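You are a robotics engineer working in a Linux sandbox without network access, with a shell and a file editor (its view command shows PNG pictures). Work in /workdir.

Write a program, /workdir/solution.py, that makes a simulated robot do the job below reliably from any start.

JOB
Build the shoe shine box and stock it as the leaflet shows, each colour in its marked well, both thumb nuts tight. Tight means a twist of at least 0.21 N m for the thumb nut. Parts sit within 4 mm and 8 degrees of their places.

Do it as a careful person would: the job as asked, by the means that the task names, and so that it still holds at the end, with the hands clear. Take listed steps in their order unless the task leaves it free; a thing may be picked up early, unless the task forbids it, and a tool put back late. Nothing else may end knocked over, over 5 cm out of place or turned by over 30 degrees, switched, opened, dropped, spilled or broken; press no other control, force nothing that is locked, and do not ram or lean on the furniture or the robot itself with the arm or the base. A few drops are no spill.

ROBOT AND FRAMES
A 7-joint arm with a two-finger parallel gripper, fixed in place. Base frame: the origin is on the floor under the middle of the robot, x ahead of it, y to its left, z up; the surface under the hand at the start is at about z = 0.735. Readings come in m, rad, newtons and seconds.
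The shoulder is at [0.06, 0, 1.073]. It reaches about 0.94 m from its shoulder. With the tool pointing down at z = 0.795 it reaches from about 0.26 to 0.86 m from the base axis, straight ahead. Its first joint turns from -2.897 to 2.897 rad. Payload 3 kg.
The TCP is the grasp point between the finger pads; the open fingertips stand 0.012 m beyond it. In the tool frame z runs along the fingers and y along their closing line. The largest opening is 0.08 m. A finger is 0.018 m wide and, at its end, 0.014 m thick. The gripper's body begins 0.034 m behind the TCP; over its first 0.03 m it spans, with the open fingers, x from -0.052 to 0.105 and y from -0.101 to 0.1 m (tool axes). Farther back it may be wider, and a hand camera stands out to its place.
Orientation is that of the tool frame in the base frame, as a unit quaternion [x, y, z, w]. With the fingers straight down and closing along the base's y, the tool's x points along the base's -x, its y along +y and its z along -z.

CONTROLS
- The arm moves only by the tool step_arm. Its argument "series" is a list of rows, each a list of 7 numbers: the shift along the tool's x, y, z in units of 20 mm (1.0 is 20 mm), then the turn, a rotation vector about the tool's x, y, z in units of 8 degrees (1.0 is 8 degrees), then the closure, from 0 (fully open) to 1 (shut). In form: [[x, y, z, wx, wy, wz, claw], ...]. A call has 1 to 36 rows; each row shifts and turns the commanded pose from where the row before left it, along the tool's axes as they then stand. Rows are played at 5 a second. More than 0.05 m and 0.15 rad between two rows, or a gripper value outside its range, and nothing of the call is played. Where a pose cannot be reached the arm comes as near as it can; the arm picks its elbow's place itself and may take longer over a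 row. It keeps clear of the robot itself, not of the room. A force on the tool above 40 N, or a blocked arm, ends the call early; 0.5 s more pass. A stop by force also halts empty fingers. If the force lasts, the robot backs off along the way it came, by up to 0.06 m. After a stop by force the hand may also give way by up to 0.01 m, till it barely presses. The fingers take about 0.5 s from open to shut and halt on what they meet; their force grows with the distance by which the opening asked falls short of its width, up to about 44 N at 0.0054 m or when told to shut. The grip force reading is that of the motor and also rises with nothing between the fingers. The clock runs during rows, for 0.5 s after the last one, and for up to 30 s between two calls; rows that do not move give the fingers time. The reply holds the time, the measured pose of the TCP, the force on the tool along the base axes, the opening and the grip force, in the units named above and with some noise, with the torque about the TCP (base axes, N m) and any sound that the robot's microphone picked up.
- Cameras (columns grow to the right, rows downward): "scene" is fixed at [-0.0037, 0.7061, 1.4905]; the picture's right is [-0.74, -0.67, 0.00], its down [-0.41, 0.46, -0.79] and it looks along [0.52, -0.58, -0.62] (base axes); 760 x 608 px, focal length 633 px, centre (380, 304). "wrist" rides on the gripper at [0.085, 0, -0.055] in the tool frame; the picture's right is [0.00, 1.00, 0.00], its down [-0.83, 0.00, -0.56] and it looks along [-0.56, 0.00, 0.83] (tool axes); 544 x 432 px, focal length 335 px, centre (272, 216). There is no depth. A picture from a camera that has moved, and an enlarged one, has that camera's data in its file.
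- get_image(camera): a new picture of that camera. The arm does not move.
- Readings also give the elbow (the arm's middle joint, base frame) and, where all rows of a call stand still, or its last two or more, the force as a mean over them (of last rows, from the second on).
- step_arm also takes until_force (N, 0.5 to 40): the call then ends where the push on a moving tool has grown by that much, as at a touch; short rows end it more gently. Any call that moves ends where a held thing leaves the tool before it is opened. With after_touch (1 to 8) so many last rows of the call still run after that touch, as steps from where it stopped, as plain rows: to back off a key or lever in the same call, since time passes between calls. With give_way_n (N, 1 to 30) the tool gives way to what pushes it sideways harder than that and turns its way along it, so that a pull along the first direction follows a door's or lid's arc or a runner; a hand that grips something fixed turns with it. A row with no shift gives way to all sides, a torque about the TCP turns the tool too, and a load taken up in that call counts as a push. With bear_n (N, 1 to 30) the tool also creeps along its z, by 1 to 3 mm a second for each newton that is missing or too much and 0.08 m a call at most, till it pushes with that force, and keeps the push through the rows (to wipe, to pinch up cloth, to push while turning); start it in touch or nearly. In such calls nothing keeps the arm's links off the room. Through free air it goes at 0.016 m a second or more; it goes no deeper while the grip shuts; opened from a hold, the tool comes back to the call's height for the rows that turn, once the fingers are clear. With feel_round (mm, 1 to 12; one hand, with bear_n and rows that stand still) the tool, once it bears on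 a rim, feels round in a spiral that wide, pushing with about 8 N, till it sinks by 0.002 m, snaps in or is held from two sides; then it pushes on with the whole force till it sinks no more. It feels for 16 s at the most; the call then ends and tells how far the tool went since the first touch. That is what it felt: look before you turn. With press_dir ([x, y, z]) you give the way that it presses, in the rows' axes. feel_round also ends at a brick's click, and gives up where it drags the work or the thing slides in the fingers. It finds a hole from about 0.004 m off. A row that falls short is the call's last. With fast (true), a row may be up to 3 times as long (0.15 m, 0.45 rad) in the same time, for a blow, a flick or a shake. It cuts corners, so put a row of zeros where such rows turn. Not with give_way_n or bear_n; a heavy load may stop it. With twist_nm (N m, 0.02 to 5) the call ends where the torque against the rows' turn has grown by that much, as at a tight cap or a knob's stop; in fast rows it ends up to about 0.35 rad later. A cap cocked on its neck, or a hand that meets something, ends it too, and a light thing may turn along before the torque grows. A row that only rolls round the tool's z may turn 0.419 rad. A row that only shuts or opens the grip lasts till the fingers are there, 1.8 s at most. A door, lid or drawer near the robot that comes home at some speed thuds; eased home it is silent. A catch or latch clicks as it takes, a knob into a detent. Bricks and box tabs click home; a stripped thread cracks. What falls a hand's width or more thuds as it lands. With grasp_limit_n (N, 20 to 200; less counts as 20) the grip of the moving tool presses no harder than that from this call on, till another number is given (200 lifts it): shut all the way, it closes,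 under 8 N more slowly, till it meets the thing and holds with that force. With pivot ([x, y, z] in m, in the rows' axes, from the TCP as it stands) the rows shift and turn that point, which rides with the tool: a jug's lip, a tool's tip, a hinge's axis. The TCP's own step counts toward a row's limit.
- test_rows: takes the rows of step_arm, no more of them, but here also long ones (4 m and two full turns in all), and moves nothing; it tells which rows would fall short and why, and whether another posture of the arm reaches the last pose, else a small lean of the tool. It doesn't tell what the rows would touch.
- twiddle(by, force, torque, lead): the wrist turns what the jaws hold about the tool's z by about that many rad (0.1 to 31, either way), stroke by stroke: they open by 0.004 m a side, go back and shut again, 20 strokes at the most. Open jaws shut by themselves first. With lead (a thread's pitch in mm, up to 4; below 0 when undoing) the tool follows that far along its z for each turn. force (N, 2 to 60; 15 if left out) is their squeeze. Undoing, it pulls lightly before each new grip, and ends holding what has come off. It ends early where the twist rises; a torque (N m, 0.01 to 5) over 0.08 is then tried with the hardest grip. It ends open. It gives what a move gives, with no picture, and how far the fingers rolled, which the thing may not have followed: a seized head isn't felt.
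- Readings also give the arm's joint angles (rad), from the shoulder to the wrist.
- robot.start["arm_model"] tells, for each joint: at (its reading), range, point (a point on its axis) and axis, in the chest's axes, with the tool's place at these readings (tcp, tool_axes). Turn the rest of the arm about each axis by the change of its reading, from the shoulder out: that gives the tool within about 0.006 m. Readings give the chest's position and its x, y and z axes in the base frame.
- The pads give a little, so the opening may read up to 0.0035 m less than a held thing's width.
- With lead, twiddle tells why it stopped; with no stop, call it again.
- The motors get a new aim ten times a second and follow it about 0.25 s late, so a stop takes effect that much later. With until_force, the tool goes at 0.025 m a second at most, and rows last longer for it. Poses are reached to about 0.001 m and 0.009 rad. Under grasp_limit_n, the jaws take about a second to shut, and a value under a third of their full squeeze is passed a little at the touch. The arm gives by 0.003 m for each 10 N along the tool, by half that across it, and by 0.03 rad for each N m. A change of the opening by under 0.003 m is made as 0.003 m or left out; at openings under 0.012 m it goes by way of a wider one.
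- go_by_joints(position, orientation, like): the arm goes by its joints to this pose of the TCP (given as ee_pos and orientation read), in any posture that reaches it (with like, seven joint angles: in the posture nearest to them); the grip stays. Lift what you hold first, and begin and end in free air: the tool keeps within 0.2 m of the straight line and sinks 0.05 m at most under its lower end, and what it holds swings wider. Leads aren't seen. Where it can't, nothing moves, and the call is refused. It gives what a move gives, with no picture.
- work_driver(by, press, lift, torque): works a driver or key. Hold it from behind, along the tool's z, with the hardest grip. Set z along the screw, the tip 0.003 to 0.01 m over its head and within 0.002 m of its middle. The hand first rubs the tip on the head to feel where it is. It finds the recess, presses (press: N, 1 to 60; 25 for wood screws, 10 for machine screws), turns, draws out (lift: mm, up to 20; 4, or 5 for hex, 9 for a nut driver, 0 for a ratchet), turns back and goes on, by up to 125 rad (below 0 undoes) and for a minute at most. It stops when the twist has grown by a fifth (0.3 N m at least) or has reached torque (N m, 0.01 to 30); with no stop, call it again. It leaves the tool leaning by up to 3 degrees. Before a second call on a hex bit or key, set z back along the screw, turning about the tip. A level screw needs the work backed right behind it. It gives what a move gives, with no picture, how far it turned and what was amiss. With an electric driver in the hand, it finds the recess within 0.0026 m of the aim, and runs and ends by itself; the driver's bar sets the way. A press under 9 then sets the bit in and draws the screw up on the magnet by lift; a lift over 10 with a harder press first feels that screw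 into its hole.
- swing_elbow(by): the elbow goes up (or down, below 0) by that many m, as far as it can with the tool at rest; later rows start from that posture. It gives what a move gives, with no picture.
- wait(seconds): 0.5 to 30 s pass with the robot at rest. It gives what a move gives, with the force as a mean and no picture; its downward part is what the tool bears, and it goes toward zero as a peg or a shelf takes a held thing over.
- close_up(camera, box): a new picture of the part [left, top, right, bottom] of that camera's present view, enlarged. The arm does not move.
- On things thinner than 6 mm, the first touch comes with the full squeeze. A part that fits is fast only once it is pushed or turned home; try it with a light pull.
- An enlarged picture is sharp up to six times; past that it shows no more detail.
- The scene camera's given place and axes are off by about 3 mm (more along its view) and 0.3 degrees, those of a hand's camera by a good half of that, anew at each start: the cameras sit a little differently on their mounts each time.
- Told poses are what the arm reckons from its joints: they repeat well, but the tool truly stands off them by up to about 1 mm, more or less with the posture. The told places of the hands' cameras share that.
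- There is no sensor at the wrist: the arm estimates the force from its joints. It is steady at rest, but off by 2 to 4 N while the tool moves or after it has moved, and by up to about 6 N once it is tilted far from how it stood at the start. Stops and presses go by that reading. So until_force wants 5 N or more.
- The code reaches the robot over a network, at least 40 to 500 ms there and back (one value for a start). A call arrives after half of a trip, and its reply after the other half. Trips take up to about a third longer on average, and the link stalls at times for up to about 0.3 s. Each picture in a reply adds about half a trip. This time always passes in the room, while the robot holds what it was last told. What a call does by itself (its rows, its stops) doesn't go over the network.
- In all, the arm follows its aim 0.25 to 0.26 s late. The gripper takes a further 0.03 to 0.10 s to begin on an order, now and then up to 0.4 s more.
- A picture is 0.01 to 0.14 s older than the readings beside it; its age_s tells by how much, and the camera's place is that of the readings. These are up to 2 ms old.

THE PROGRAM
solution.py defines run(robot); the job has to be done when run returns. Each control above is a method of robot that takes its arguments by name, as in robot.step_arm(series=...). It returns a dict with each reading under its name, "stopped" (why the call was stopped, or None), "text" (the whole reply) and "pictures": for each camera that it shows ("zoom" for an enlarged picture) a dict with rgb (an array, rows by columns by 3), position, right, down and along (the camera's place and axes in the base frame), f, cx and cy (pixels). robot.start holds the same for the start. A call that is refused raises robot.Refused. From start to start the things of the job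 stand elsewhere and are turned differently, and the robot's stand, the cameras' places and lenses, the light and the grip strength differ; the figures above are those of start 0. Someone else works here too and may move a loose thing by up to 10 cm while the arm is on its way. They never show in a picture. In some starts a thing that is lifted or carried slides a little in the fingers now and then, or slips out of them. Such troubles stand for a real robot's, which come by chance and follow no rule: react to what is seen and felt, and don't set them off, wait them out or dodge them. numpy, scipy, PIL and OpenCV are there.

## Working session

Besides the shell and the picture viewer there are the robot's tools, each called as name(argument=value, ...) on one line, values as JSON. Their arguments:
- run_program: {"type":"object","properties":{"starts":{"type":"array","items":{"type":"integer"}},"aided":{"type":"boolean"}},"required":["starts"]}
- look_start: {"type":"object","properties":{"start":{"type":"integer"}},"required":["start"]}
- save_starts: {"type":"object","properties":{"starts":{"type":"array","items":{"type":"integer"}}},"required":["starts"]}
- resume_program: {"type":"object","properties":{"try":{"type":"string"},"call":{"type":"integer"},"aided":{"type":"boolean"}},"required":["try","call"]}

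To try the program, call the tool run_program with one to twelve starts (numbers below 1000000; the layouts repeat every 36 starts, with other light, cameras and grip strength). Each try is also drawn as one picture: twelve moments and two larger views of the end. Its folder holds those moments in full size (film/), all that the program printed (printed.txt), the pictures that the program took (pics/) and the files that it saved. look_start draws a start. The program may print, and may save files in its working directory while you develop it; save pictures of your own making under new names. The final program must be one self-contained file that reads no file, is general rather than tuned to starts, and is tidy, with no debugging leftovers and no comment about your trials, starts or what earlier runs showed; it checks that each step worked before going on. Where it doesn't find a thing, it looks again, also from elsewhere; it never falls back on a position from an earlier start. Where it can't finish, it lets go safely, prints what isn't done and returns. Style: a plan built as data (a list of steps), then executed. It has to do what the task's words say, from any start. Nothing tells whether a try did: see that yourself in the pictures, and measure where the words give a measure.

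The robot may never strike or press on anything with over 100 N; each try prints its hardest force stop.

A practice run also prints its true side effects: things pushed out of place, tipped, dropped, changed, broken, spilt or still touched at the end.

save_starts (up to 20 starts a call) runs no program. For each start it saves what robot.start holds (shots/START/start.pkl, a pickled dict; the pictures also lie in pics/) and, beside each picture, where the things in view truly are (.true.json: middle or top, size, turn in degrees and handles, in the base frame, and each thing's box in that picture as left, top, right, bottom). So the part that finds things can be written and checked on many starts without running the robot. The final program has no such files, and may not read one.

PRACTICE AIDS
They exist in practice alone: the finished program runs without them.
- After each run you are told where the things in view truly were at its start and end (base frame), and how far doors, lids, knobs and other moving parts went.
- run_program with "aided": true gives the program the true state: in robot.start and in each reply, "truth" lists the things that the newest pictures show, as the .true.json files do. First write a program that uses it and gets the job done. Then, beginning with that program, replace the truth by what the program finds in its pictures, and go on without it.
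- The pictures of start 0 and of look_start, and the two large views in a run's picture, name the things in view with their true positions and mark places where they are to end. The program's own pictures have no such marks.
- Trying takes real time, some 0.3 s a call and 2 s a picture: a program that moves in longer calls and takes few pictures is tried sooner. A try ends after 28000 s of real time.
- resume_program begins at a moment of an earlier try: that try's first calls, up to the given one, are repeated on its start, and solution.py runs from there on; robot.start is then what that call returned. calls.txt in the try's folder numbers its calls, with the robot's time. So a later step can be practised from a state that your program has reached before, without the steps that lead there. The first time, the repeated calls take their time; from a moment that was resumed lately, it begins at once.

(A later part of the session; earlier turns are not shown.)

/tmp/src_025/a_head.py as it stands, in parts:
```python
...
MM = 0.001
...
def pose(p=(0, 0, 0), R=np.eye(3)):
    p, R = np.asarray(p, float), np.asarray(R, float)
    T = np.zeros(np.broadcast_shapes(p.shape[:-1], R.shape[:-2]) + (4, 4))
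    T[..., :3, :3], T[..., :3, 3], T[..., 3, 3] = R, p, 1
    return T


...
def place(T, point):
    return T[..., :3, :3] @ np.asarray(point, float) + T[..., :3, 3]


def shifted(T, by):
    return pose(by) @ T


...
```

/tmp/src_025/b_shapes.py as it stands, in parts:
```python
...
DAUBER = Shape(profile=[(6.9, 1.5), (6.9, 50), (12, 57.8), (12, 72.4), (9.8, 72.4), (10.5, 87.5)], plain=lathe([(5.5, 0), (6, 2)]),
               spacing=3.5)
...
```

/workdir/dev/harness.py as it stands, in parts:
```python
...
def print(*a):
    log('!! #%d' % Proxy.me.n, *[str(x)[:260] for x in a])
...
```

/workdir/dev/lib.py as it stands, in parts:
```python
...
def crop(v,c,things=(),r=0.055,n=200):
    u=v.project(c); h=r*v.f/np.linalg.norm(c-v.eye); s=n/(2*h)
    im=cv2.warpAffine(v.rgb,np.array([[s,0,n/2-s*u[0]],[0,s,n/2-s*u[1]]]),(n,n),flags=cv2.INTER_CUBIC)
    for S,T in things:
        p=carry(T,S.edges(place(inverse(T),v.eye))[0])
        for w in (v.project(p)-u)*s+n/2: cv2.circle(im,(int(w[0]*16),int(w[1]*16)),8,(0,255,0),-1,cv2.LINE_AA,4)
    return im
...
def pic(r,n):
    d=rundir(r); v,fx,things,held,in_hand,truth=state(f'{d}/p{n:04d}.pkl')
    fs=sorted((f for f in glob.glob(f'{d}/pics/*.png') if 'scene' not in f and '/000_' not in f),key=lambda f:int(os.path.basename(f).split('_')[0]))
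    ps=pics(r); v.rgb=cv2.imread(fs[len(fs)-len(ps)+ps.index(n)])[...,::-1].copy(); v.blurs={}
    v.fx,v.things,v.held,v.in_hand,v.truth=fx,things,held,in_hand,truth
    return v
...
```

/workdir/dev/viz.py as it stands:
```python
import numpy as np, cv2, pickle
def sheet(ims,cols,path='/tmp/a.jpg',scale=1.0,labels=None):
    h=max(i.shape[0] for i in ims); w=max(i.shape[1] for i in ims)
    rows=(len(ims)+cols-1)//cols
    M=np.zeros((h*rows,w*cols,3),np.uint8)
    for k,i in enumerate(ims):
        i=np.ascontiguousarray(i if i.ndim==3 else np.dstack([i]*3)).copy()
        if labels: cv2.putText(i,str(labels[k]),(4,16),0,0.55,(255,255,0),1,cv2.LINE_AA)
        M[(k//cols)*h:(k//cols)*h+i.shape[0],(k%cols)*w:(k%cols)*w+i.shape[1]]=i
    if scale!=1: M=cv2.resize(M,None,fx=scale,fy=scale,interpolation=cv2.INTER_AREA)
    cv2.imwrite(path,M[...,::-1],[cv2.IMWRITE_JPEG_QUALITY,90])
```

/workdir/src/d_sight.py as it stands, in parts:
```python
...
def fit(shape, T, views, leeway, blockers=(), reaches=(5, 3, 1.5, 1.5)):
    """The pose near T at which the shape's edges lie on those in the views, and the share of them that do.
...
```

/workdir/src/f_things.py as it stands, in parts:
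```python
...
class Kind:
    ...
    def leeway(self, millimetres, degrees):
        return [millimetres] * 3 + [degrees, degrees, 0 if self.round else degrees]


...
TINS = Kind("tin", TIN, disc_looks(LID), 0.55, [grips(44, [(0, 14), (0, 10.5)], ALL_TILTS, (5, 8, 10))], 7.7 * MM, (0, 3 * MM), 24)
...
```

View /tmp/a.jpg

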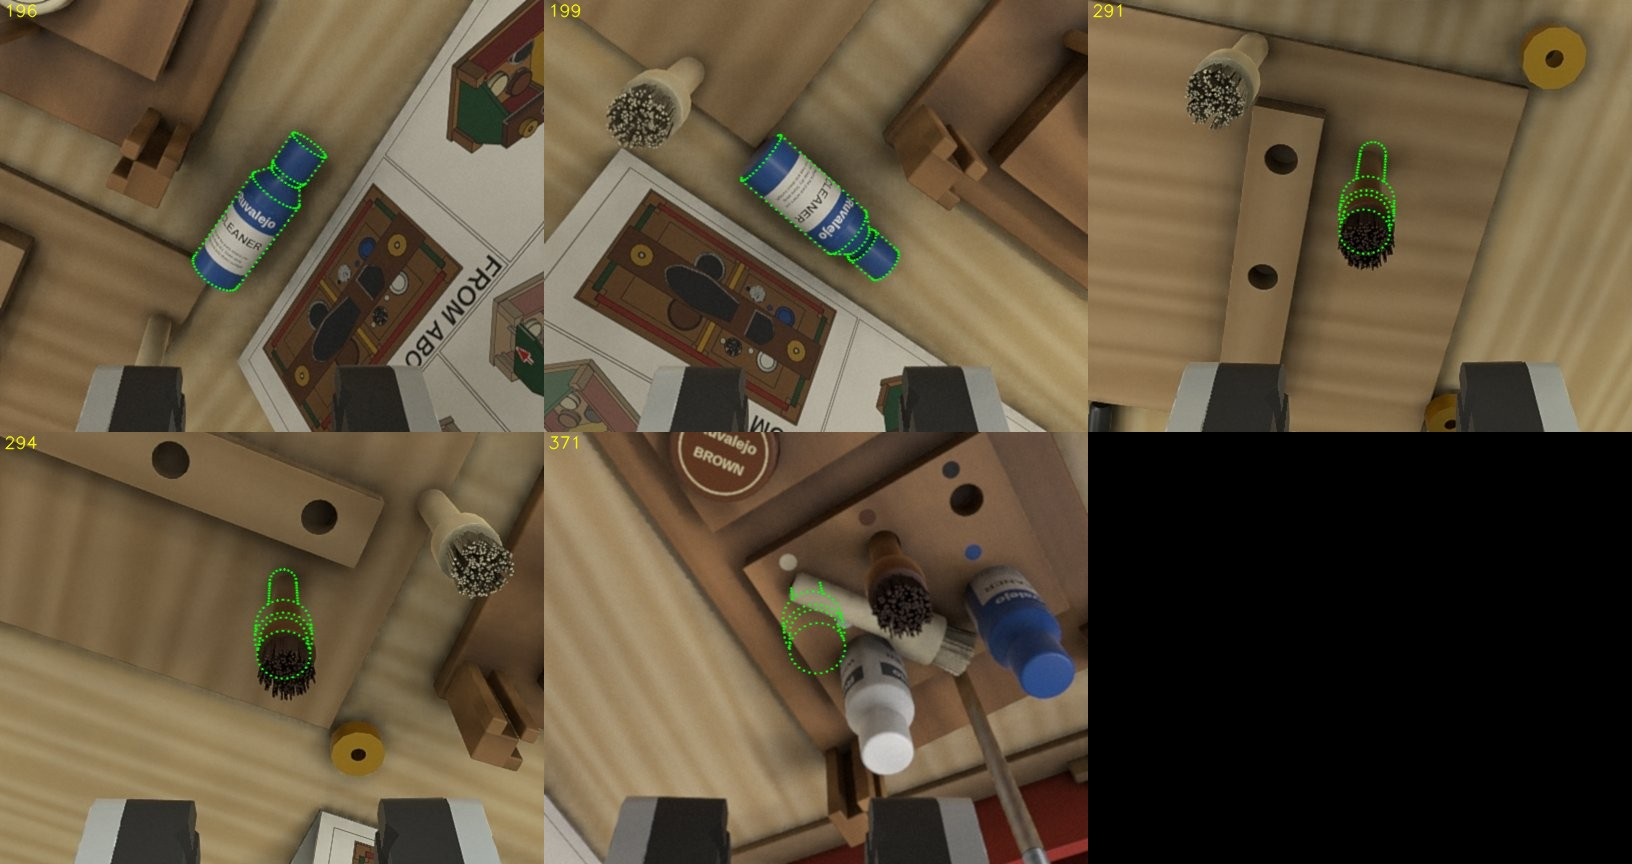

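```bash
cd /workdir && cat > /tmp/t1.py <<'E'
import sys; sys.path.insert(0,'/workdir/dev')
from lib import *
V=[pic('026_24',291),pic('026_24',294)]
t=[t for t in V[0].things if str(t)=='brown dauber'][0]
print(t.centre,t.pose[:3,2]); print([u for u in V[0].truth if u['name']=='brown dauber'])
T=pose([.666,.18,.743])
for dz in (-8,-4,0,4):
    f=fit(DAUBER,shifted(T,dz*MM*Z),V,TINS.leeway(3,5),reaches=(4,2.5,1.5,1.5)); print(dz,place(f.pose,DAUBER.middle),f.quality,f.pose[:3,2])
f=fit(DAUBER,T,V,[3,3,.1,.1,.1,0],reaches=(4,2.5,1.5,1.5)); print(place(f.pose,DAUBER.middle),f.quality)
c=place(T,DAUBER.middle)
sheet([crop(v,c,th,0.05,420) for v in V for th in ((),[(DAUBER,f.pose)])],4)
E
python /tmp/t1.py
```

```text
[0.667 0.181 0.773] [-0.002 -0.023  1.   ]
[{'name': 'brown dauber', 'centre': [0.666, 0.18, 0.787], 'size': [0.024, 0.024, 0.088], 'yaw': 8.0, 'tilt': 0, 'foot_top_z': [0.743, 0.831]}]
-8 [0.667 0.18  0.778] 0.3278061271723232 [-0.031  0.015  0.999]
-4 [0.666 0.179 0.788] 0.4919756879602938 [-0.003  0.002  1.   ]
0 [0.666 0.179 0.788] 0.49253288595411 [-0.003  0.002  1.   ]
4 [0.666 0.179 0.788] 0.4910549772634851 [-0.003  0.003  1.   ]
[0.666 0.179 0.787] 0.47603744574926055
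```

View /tmp/a.jpg

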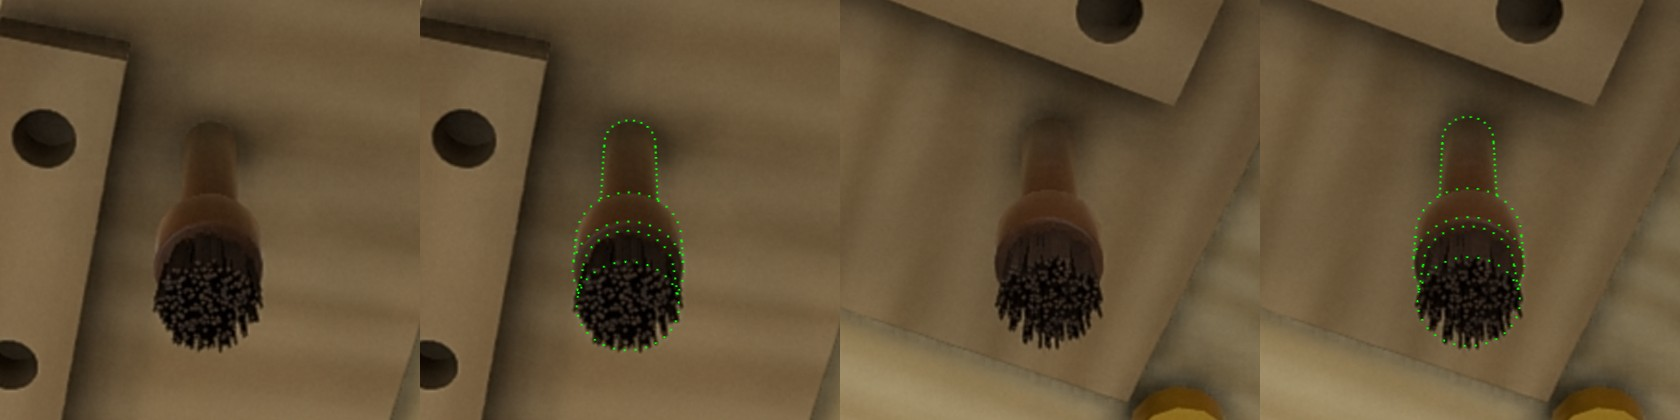

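```bash
cd /workdir && grep '^!!\| T #.*moved' runs/026_start25/log.txt | cut -c1-170 | sed -n 1,44p | grep -v "set aside blue"; echo; grep '^!!\| T #.*moved\|held' runs/026_start14/log.txt | cut -c1-170 | sed -n 5,30p;  echo; grep '^!!\| T #.*moved\|held' runs/026_start20/log.txt | cut -c1-170 | sed -n 5,24p; echo; grep '^!!\| T #.*moved\|held' runs/026_start1/log.txt | cut -c1-170 | sed -n 1,12p
```

```text
!! #156 set aside white bottle
!! #188 set aside white bottle
   T #214 white bottle moved [0.521, 0.172, 0.79] -> [0.535, 0.195, 0.758] tilt 30 -> 90 yaw 12.0 -> -28.0 (tcp [0.52 0.17 0.79])
!! #222 lost white bottle near [0.52 0.17 0.79]
   T #247 white bottle moved [0.535, 0.195, 0.788] -> [0.535, 0.194, 0.758] tilt 90 -> 90 yaw -28.0 -> -28.0 (tcp [0.55 0.23 0.87])
!! #247 lost white bottle near [0.54 0.19 0.87]
!! #247 a bottle into its well: the white bottle has left the fingers
!! #559 a bottle into its well: there is no way to take the blue bottle
   T #785 cream dauber moved [0.704, 0.275, 0.968] -> [0.528, 0.443, 0.746] tilt 0 -> 84 yaw 26.0 -> 44.0 (tcp [0.53 0.43 1.  ])
!! #785 lost cream dauber near [0.53 0.43 0.97]
!! #785 a dauber into its well: the cream dauber has left the fingers
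!! #802 set aside cream dauber
!! #808 a dauber into its well: there is no way to take the cream dauber
!! #816 set aside cream dauber
!! #822 a dauber into its well: there is no way to take the cream dauber
!! #830 set aside cream dauber
!! #836 a dauber into its well: there is no way to take the cream dauber
!! #844 set aside cream dauber
!! #850 a dauber into its well: there is no way to take the cream dauber
!! #858 set aside cream dauber
!! #864 a dauber into its well: there is no way to take the cream dauber
!! #872 set aside cream dauber
!! #878 a dauber into its well: there is no way to take the cream dauber
!! #886 set aside cream dauber
!! #892 a dauber into its well: there is no way to take the cream dauber
!! #894 Not done: a dauber into its well; a dauber into its well; checking the stock; the far side panel, cleats inward; the near side panel, cleats inward; the divider b

!! #189 set aside blue bottle
   T #204 held blue bottle in tool [11.1  0.3  2.8], believed [10.7  0.   2. ] tilt 74
   T #232 held blue bottle in tool [31.9 -0.5 21. ], believed [32.3  0.  21.6] tilt 90
   T #278 held brown dauber in tool [-7.3 -0.7 22.4], believed [-7.3  0.  23. ] tilt 0
   #283 go_by_joints: heard: thud / stopped: the held thing left the tool; the commanded pose is now the measured one [-3.5, 2.7, 0.9] [-0.25, -0.38, -0.16]
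   T #283 brown dauber moved [0.906, 0.086, 1.069] -> [0.83, 0.161, 0.76] tilt 7 -> 94 yaw -20.0 -> -124.0 (tcp [0.85 0.15 1.07])
!! #283 lost brown dauber near [0.84 0.16 1.04]
!! #283 a dauber into its well: the brown dauber has left the fingers
   T #284 brown dauber moved [0.83, 0.161, 0.76] -> [0.834, 0.159, 0.754] tilt 94 -> 85 yaw -124.0 -> -104.0 (tcp [0.85 0.15 1.07])
   T #309 held brown dauber in tool [13.5  0.1 24.4], believed [13.7  0.  24.3] tilt 85
   #310 step_arm: heard: thud / stopped in row 7: the held thing left the tool; the commanded pose is now the measured one [-3.8, 1.6, 0.3] [-0.04, -0.28, -0.15]
   T #310 brown dauber moved [0.834, 0.158, 0.783] -> [0.845, 0.15, 0.754] tilt 85 -> 85 yaw -104.0 -> -107.0 (tcp [0.81 0.17 0.93])
!! #310 lost brown dauber near [0.83 0.16 0.92]
!! #310 a dauber into its well: the brown dauber has left the fingers
   T #337 held brown dauber in tool [12.7  0.1 24.5], believed [13.7  0.  24.3] tilt 85
   T #378 held cream dauber in tool [ 0.3  0.4 25.2], believed [ 0.   0.  24.2] tilt 0
   T #411 held black dauber in tool [ 0.4 -0.1 22.9], believed [ 0.   0.  24.2] tilt 1

!! #151 set aside white bottle
!! #157 set aside brown dauber
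   T #172 held brown dauber in tool [ 0.7  0.9 24.5], believed [ 0.   0.  24.2] tilt 0
!! #189 set aside white bottle
   T #206 held white bottle in tool [19.8  0.1 27.5], believed [19.6  0.  26.6] tilt 90
   T #238 held white bottle in tool [32.7  0.4 22. ], believed [32.3  0.  21.6] tilt 90
   T #283 held blue bottle in tool [-6.4 -0.3 39.4], believed [-6.5  0.  39.7] tilt 0
   #287 go_by_joints: heard: thud / stopped: the held thing left the tool; the commanded pose is now the measured one [-4.9, 7.4, 2.4] [-0.53, -0.56, 0.02]
   T #287 blue bottle moved [0.612, 0.173, 0.97] -> [0.562, 0.188, 0.76] tilt 0 -> 76 yaw -137.0 -> 54.0 (tcp [0.53 0.28 1.02])
!! #287 lost blue bottle near [0.53 0.28 0.97]
!! #287 a bottle into its well: the blue bottle has left the fingers
!! #304 set aside blue bottle
   T #319 held blue bottle in tool [28.9 -0.3  7.1], believed [27.7  0.   7. ] tilt 76
!! #336 set aside blue bottle
   T #351 held blue bottle in tool [-3.8 -0.   2.7], believed [-4.3  0.   2. ] tilt 90
!! #368 set aside brown dauber
   T #383 held brown dauber in tool [ 0.7  0.3 24.6], believed [ 0.   0.  24.2] tilt 0
   T #409 held blue bottle in tool [24.2  0.  31.2], believed [23.9  0.  31.5] tilt 90
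   T #410 held blue bottle in tool [22.7  0.1 32.6], believed [23.9  0.  31.5] tilt 88
   T #445 held brown dauber in tool [ 0.6 -0.2 24.4], believed [ 0.   0.  24.2] tilt 0

   T #63 held cream polish tin in tool [-1.1 -0.6 12.1], believed [-0.6  0.  11.4] tilt 14
   T #95 held brown polish tin in tool [0.6 0.4 7.9], believed [0.  0.  8.5] tilt 0
   T #135 held black polish tin in tool [-0.2 -0.2  9.2], believed [0.  0.  8.5] tilt 0
   #136 step_arm: stopped in row 4: the held thing left the tool; the commanded pose is now the measured one [-0.3, 1.2, 0.4] [-0.13, -0.11, -0.04]
   T #136 black polish tin moved [0.579, 0.084, 0.783] -> [0.579, 0.084, 0.753] tilt 0 -> 0 yaw 29.0 -> 26.0 (tcp [0.58 0.08 0.85])
!! #136 lost black tin near [0.58 0.08 0.84]
!! #136 a tin into its well: the black tin has left the fingers
   T #163 held black polish tin in tool [-0.3 -0.2  8.5], believed [0.  0.  8.5] tilt 0
!! #188 set aside white bottle
   T #203 held white bottle in tool [-28.7  -0.3   2.3], believed [-27.7   0.    2. ] tilt 90
   T #229 held white bottle in tool [32.8  0.3 22.4], believed [32.3  0.  21.6] tilt 90
   T #233 held white bottle in tool [32.  -0.6 24.2], believed [32.9  0.2 24. ] tilt 79
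```

```bash
cd /workdir && wc -l src/*.py dev/* && cat src/a_head.py src/b_shapes.py
```

```text
   126 src/a_head.py
   165 src/b_shapes.py
   144 src/c_arm.py
   153 src/d_sight.py
   176 src/e_search.py
   142 src/f_things.py
   172 src/g_plan.py
   294 src/h_scene.py
   358 src/i_work.py
    50 src/y_job.py
     5 src/z_run.py
    68 dev/Pbase.pkl
     1 dev/both.sh
     4 dev/build.sh
    21 dev/e1.py
    24 dev/e2.py
    31 dev/e3.py
    41 dev/e4.py
    17 dev/hand.py
   127 dev/harness.py
    46 dev/kit.py
    20 dev/label.py
    47 dev/labels.pkl
    59 dev/lib.py
    26 dev/mbase.py
    32 dev/mbase2.py
    78 dev/meas.py
    42 dev/mparts.py
    38 dev/mrack.py
    23 dev/pfit.py
    16 dev/qstat.py
    11 dev/see.py
    25 dev/tfind.py
    24 dev/tload.py
     2 dev/tr.sh
    11 dev/viz.py
    15 dev/x1.py
    25 dev/x2.py
  2659 total
"""Builds and stocks the shoe shine box in the order of its leaflet.

Every thing is a known shape whose pose is fitted to the hand camera's pictures. Grasps are chosen by sampling
and checked for reach and clearance; a part is aligned by eye just above its place and then set down by touch.
Lengths are in metres, angles in radians, poses are 4 x 4 matrices in the base frame.
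"""
from collections import namedtuple
from dataclasses import dataclass, field

import cv2
import numpy as np
from scipy.optimize import linear_sum_assignment
from scipy.spatial import ConvexHull
from scipy.spatial.transform import Rotation

MM = 0.001
DEG = np.pi / 180
TABLE = 0.735
OPEN = 0.08
X, Y, Z = np.eye(3)


class Trouble(Exception):
    """A step did not go as meant; it may be tried again."""


# ---------------------------------------------------------------------------------------------- geometry

def unit(v):
    return v / np.maximum(np.linalg.norm(v, axis=-1, keepdims=True), 1e-12)


def turn(vector):
    """Rotation matrices of rotation vectors."""
    vector = np.asarray(vector, float)
    return Rotation.from_rotvec(vector.reshape(-1, 3)).as_matrix().reshape(vector.shape[:-1] + (3, 3))


def turn_vector(R):
    return Rotation.from_matrix(R.reshape(-1, 3, 3)).as_rotvec().reshape(R.shape[:-2] + (3,))


def pose(p=(0, 0, 0), R=np.eye(3)):
    p, R = np.asarray(p, float), np.asarray(R, float)
    T = np.zeros(np.broadcast_shapes(p.shape[:-1], R.shape[:-2]) + (4, 4))
    T[..., :3, :3], T[..., :3, 3], T[..., 3, 3] = R, p, 1
    return T


def spin(angle, axis=Z):
    return pose(R=turn(np.multiply.outer(angle, axis)))


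def flat(x, y, yaw, z=TABLE):
    return pose(np.stack(np.broadcast_arrays(x, y, z), -1)) @ spin(yaw)


def inverse(T):
    R = np.swapaxes(T[..., :3, :3], -1, -2)
    return pose(-(R @ T[..., :3, 3:])[..., 0], R)


def carry(T, points):
    """Points (n, 3) of a frame, expressed in the frame's parent."""
    return points @ np.swapaxes(T[..., :3, :3], -1, -2) + T[..., None, :3, 3]


def place(T, point):
    return T[..., :3, :3] @ np.asarray(point, float) + T[..., :3, 3]


def shifted(T, by):
    return pose(by) @ T


def nudged(T, step):
    """The pose moved by a shift and a rotation vector, both in its own axes."""
    return T @ pose(step[..., :3], turn(step[..., 3:]))


def between(A, B, share):
    share = np.asarray(share, float)[..., None]
    return pose(A[:3, 3] + share * (B[:3, 3] - A[:3, 3]), A[:3, :3] @ turn(share * turn_vector(A[:3, :3].T @ B[:3, :3])))


def gap_between(A, B):
    """Distance and angle from one pose to another."""
    return np.linalg.norm(A[:3, 3] - B[:3, 3]), np.linalg.norm(turn_vector(A[:3, :3].T @ B[:3, :3]))


def steps_between(A, B, stride):
    """Poses from A on to B, at most stride and 0.12 rad apart."""
    distance, angle = gap_between(A, B)
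    count = int(np.ceil(max(distance / stride, angle / 0.12, 1)))
    return between(A, B, np.arange(1, count + 1) / count)


def heading(v):
    return np.arctan2(v[..., 1], v[..., 0])


def level(angle):
    return np.stack([np.cos(angle), np.sin(angle), np.zeros_like(angle)], -1)


def angle_between(a, b):
    return np.arccos(np.clip((unit(a) * unit(b)).sum(-1), -1, 1))


def tip_onto(a, b):
    """The smallest rotation that takes direction a to direction b."""
    return turn(unit(np.cross(a, b) + 1e-9 * Y) * angle_between(a, b)[..., None])


def grid(*axes):
    return [a.ravel() for a in np.meshgrid(*axes, indexing="ij")]


def around(count):
    return np.arange(count) * 2 * np.pi / count


def tool_axes(yaw, lean=0.0):
    """Fingers down, the camera looking towards yaw, the fingertips swung that way by lean."""
    return turn(np.multiply.outer(yaw, Z)) @ turn(np.multiply.outer(np.pi - lean, Y))



# ---------------------------------------------------------------------------------------------- shapes

def box(xs, ys, zs):
    return np.stack(grid(xs, ys, zs), 1).astype(float)


def ring(radius, z, x=0, y=0, count=24):
    return radius * level(around(count)) + (x, y, z)


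def lathe(profile, x=0, y=0):
    """The pieces of a turned body, from its (radius, height) pairs."""
    return [np.concatenate([ring(*low, x, y), ring(*high, x, y)]) for low, high in zip(profile, profile[1:]) if high[1] > low[1]]


def slab(outline, zs):
    """A level plate from one half of its outline."""
    return np.concatenate([box((x,), (-y, y), zs) for x, y in outline])


def mirrored(corners, xs=(1, -1), ys=(1, -1)):
    return [corners * (x, y, 1) for x in xs for y in ys]


class Shape:
    """A rigid thing, given in millimetres as convex pieces.

    The edges of its blocks, the outline of its turned profile, its circles (radius, z, x, y) and its printed
    circles show in pictures; plain pieces only take up room.
    """

    def __init__(self, blocks=(), profile=(), circles=(), printed=(), plain=(), spacing=5):
        self.profile = np.array(profile, float).reshape(-1, 2) * MM
        self.spacing = spacing * MM
        hulls = [ConvexHull(corners * MM) for corners in [*blocks, *lathe(profile), *plain]]
        self.planes = [np.unique(np.round(hull.equations, 7) + 0.0, axis=0) for hull in hulls]
        self.bounds = np.array([(hull.min_bound, hull.max_bound) for hull in hulls])
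        self.low, self.high = self.bounds[:, 0].min(0), self.bounds[:, 1].max(0)
        self.middle = (self.low + self.high) / 2
        self.corners = np.concatenate([hull.points for hull in hulls])
        creases = [crease for hull, planes in zip(hulls[:len(blocks)], self.planes) for crease in self._creases(hull, planes)]
        self.rims = np.concatenate([np.zeros((0, 3, 3)), *creases, *self._turned_rims()])
        lines = [np.column_stack([c[:, 0], unit(np.cross(c[:, 1], c[:, 2])), np.zeros(len(c))]) for c in creases]
        for circle in [*profile, *circles, *printed]:
            points = ring(*circle, count=max(10, int(7 * circle[0] / spacing)) + 8 * bool(profile)) * MM
            lines.append(np.column_stack([points, unit(np.cross(Z, points - points.mean(0))), [circle in printed] * len(points)]))
        self.lines = np.concatenate([np.zeros((0, 7)), *lines])
        self.skin, self.normals = self._skin(hulls)

    def _line(self, a, b):
        count = max(2, int(np.linalg.norm(b - a) / self.spacing))
        return a + (b - a) * ((np.arange(count) + 0.8) / (count + 0.6))[:, None]

    def _creases(self, hull, planes):
        """For each edge of a block, points on it with the normals of the two faces that meet there."""
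        on = (np.abs(hull.points @ planes[:, :3].T + planes[:, 3]) < 0.01 * MM).astype(int)
        for i, j in np.argwhere(np.triu(on @ on.T, 1) >= 2):
            faces = planes[on[i] * on[j] > 0][:2, :3]
            yield np.array([(point, *faces) for point in self._line(hull.points[i], hull.points[j])])

    def _turned_rims(self):
        """The same for the turned profile, taken as a body of twenty facets."""
        corners = np.array([(r, 0, z) for r, z in self.profile])
        if len(corners) == 0:
            return
        normals = np.array([-Z, *unit(np.cross(Y, np.diff(corners, axis=0))), Z])
        rims = [(corner, below, above) for corner, below, above in zip(corners, normals, normals[1:]) if np.cross(above, below)[1] > 0]
        for a, b, normal in zip(corners, corners[1:], normals[1:]):
            if b[2] > a[2]:
                rims += [(point, *turn(np.outer([-9 * DEG, 9 * DEG], Z)) @ normal) for point in self._line(a, b)]
        yield from carry(spin(around(20)), np.reshape(rims, (-1, 3))).reshape(20, -1, 3, 3)

    def _skin(self, hulls):
        """Points spread over the outer surface, with their normals."""
        rows = []
        for hull in hulls:
            for corners, plane in zip(hull.points[hull.simplices], hull.equations):
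                count = int(np.ptp(corners, axis=0).max() / self.spacing * 2) + 2
                a, b = grid(*[np.linspace(0, 1, count)] * 2)
                points = np.stack([a, b, 1 - a - b], 1)[a + b < 1.001] @ corners
                rows.append(np.hstack([points, np.tile(plane[:3], (len(points), 1))]))
        rows = np.concatenate(rows)
        rows = rows[self.distance(rows[:, :3] + 0.3 * MM * rows[:, 3:]) > 0.1 * MM]
        rows = rows[np.argsort(-np.linalg.norm(rows[:, :3] - self.middle, axis=1), kind="stable")]
        cells = np.round(np.hstack([(rows[:, :3] - self.middle) / self.spacing, rows[:, 3:] * 0.75]))
        rows = rows[np.unique(cells, axis=0, return_index=True)[1]]
        return rows[:, :3], rows[:, 3:]

    def distance(self, points, within=0.02):
        """How far points lie outside, never overestimated and capped at within."""
        distance = np.full(len(points), within)
        near = np.flatnonzero(((points > self.low - within) & (points < self.high + within)).all(1))
        for planes, (low, high) in zip(self.planes, self.bounds):
            close = near[((points[near] > low - within) & (points[near] < high + within)).all(1)]
            distance[close] = np.minimum(distance[close], (points[close] @ planes[:, :3].T + planes[:, 3]).max(1))
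        return distance

    def hides(self, eye, points, margin=-0.3 * MM):
        """Which points the shape, grown by margin, hides from the eye."""
        hidden = np.zeros(len(points), bool)
        for planes in self.planes:
            slope = (points - eye) @ planes[:, :3].T
            crossing = (margin - planes[:, :3] @ eye - planes[:, 3]) / np.where(slope == 0, 1e-12, slope)
            enters, leaves = np.where(slope < 0, crossing, 0).max(1), np.where(slope < 0, 1, crossing).min(1)
            hidden |= np.maximum(enters, 0) < np.minimum(leaves, 1)
        return hidden

    def edges(self, eye):
        """Points on the edges that the eye sees, the edges' directions, and which are printed lines."""
        lines = [self.lines]
        for (r0, z0), (r1, z1) in zip(self.profile, self.profile[1:]):
            cosine = (r0 + (r1 - r0) * (eye[2] - z0) / (z1 - z0)) / np.hypot(*eye[:2]) if z1 > z0 else 1
            for side in (1, -1) if abs(cosine) < 1 else ():
                out = level(heading(eye) + side * np.arccos(cosine))
                a, b = r0 * out + z0 * Z, r1 * out + z1 * Z
                lines.append([(*point, *unit(b - a), 0) for point in self._line(a, b)])
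        lines = np.concatenate(lines)
        lines = lines[~self.hides(eye, lines[:, :3], -0.15 * MM)]
        return lines[:, :3], lines[:, 3:6], lines[:, 6] > 0


TIN_WELLS = [(88, 0), (38, 36), (38, -36)]
BOTTLE_WELLS = [(-88, 34), (-88, -34)]
DAUBER_WELLS = [(-38, 0), (-38, 42), (-38, -42)]
STUDS = [(-122, 0), (122, 0)]

BASE = Shape(
    blocks=[box((-160, 160), (-90, 90), (0, 13)), box((-112, -14), (-62, 62), (13, 30)), box((9, 115), (-63, 63), (13, 35.7)),
            *mirrored(box((133.4, 140.45), (63.3, 70.35), (13, 67.8))), *mirrored(box((133.4, 157), (79.8, 87), (13, 67.8))),
            *mirrored(box((149.85, 157), (63.3, 87), (13, 67.8)))],
    circles=[*[(22.85, 35.7, *well) for well in TIN_WELLS], *[(15.7, 30, *well) for well in BOTTLE_WELLS],
             *[(7.63, 30, *well) for well in DAUBER_WELLS], *[(4, 30.3, x + 26, y) for x, y in BOTTLE_WELLS],
             *[(4, 30.3, x + 16, y) for x, y in DAUBER_WELLS]],
    plain=[piece for stud in STUDS for piece in lathe([(5, 13), (5, 167)], *stud)], spacing=6)
TIN = Shape(profile=[(21.9, 1.2), (22, 10.9), (21.9, 20.4)], printed=[(17.8, 21)], plain=lathe([(20.5, 0), (20.5, 21)]), spacing=3.5)
LID = Shape(profile=[(22, 10.9), (21.8, 20.7)], spacing=4)
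BOTTLE = Shape(profile=[(15, 2), (15, 62), (8.8, 70.5), (10.4, 74), (10.4, 91.5)], plain=lathe([(13, 0), (14, 2)]), spacing=3.5)
DAUBER = Shape(profile=[(6.9, 1.5), (6.9, 50), (12, 57.8), (12, 72.4), (9.8, 72.4), (10.5, 87.5)], plain=lathe([(5.5, 0), (6, 2)]),
               spacing=3.5)
BRUSH = Shape(profile=[(12, 60), (12, 72.4), (10.5, 87.5)], spacing=4)
NUT = Shape(profile=[(9, 0), (9, 4.9), (14.7, 4.9), (14.7, 16)], circles=[(4.3, 16), (4.3, 0)], spacing=3)
SIDE = Shape(blocks=[box((-139, 139), (-4, 4), (0, 52)), *mirrored(box((4.7, 11.4), (4, 10), (0, 52)), ys=[1])])
DIVIDER = Shape(blocks=[box((-70, 70), (-4, 4), (0, 52))])
END = Shape(blocks=[np.concatenate([box((-68.5, 68.5), (-4, 4), (0, 56)), box((-30, 30), (-4, 4), (125,))])])
REST = Shape(blocks=[box((-155, 155), (-27, 27), (0, 12)), slab([(-82.3, 4), (-78.5, 12), (-71, 20), (-44.7, 20)], (12, 17.3)),
                     slab([(-20, 15), (35, 24.3), (72, 17), (81, 10), (86, 3)], (12, 17))],
             circles=[(4.85, 12, *stud) for stud in STUDS], spacing=3.5)
RACK = Shape(blocks=[box((-160, 160), (-170, 80), (-18, -10))], spacing=8,
             plain=[*mirrored(box((98, 122), (-159, -92), (-10, 4)), ys=[1]), box((-70, 70), (-71, -49), (-10, 4)),
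                    box((-150, 150), (47, 69), (-10, 4))])
TRAY = Shape(blocks=[box((-125, 125), (-160, 160), (0, 8)), box((-95, 95), (28, 62), (8, 24.5))],
             circles=[(8, 24.5, x, 45) for x in (-70, 0, 70)], spacing=8)
LEAFLET = Shape(blocks=[np.concatenate([box((-210, 210), (0, 1), (4,)), box((-210, 210), (147, 148), (260,))])],
                plain=[np.concatenate([box((-210, 210), (2, 175), (0,)), box((-210, 210), (149,), (258,))])], spacing=25)
LEAFLET_FOOT = Shape(blocks=[np.concatenate([box((-210, 210), (0, 1), (4,)), box((-210, 210), (55, 56), (100,))])], spacing=10)

FINGER = Shape(plain=[box((-9, 9), (0, 14), (-7, 12)),
                      np.concatenate([box((-9, 9), (1, 15), (-7,)), box((-10.5, 10.5), (2, 27), (-25, -34))])], spacing=5)
PALM = Shape(plain=[np.concatenate([box((-19, 19), (-101, 101), (-34,)), box((-26, 26), (-102, 102), (-60, -112)),
                                    box((-31.6, 31.6), (-40, 40), (-100, -112))]),
                    box((-53, -29), (-16, 16), (-83, -46))], spacing=11)
CAMERA = Shape(plain=[box((73, 108), (-13, 13), (-83, -49)),
                      np.concatenate([box((25, 35), (-5, 5), (-99, -89)), box((75, 85), (-5, 5), (-77, -67))])], spacing=11)
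```

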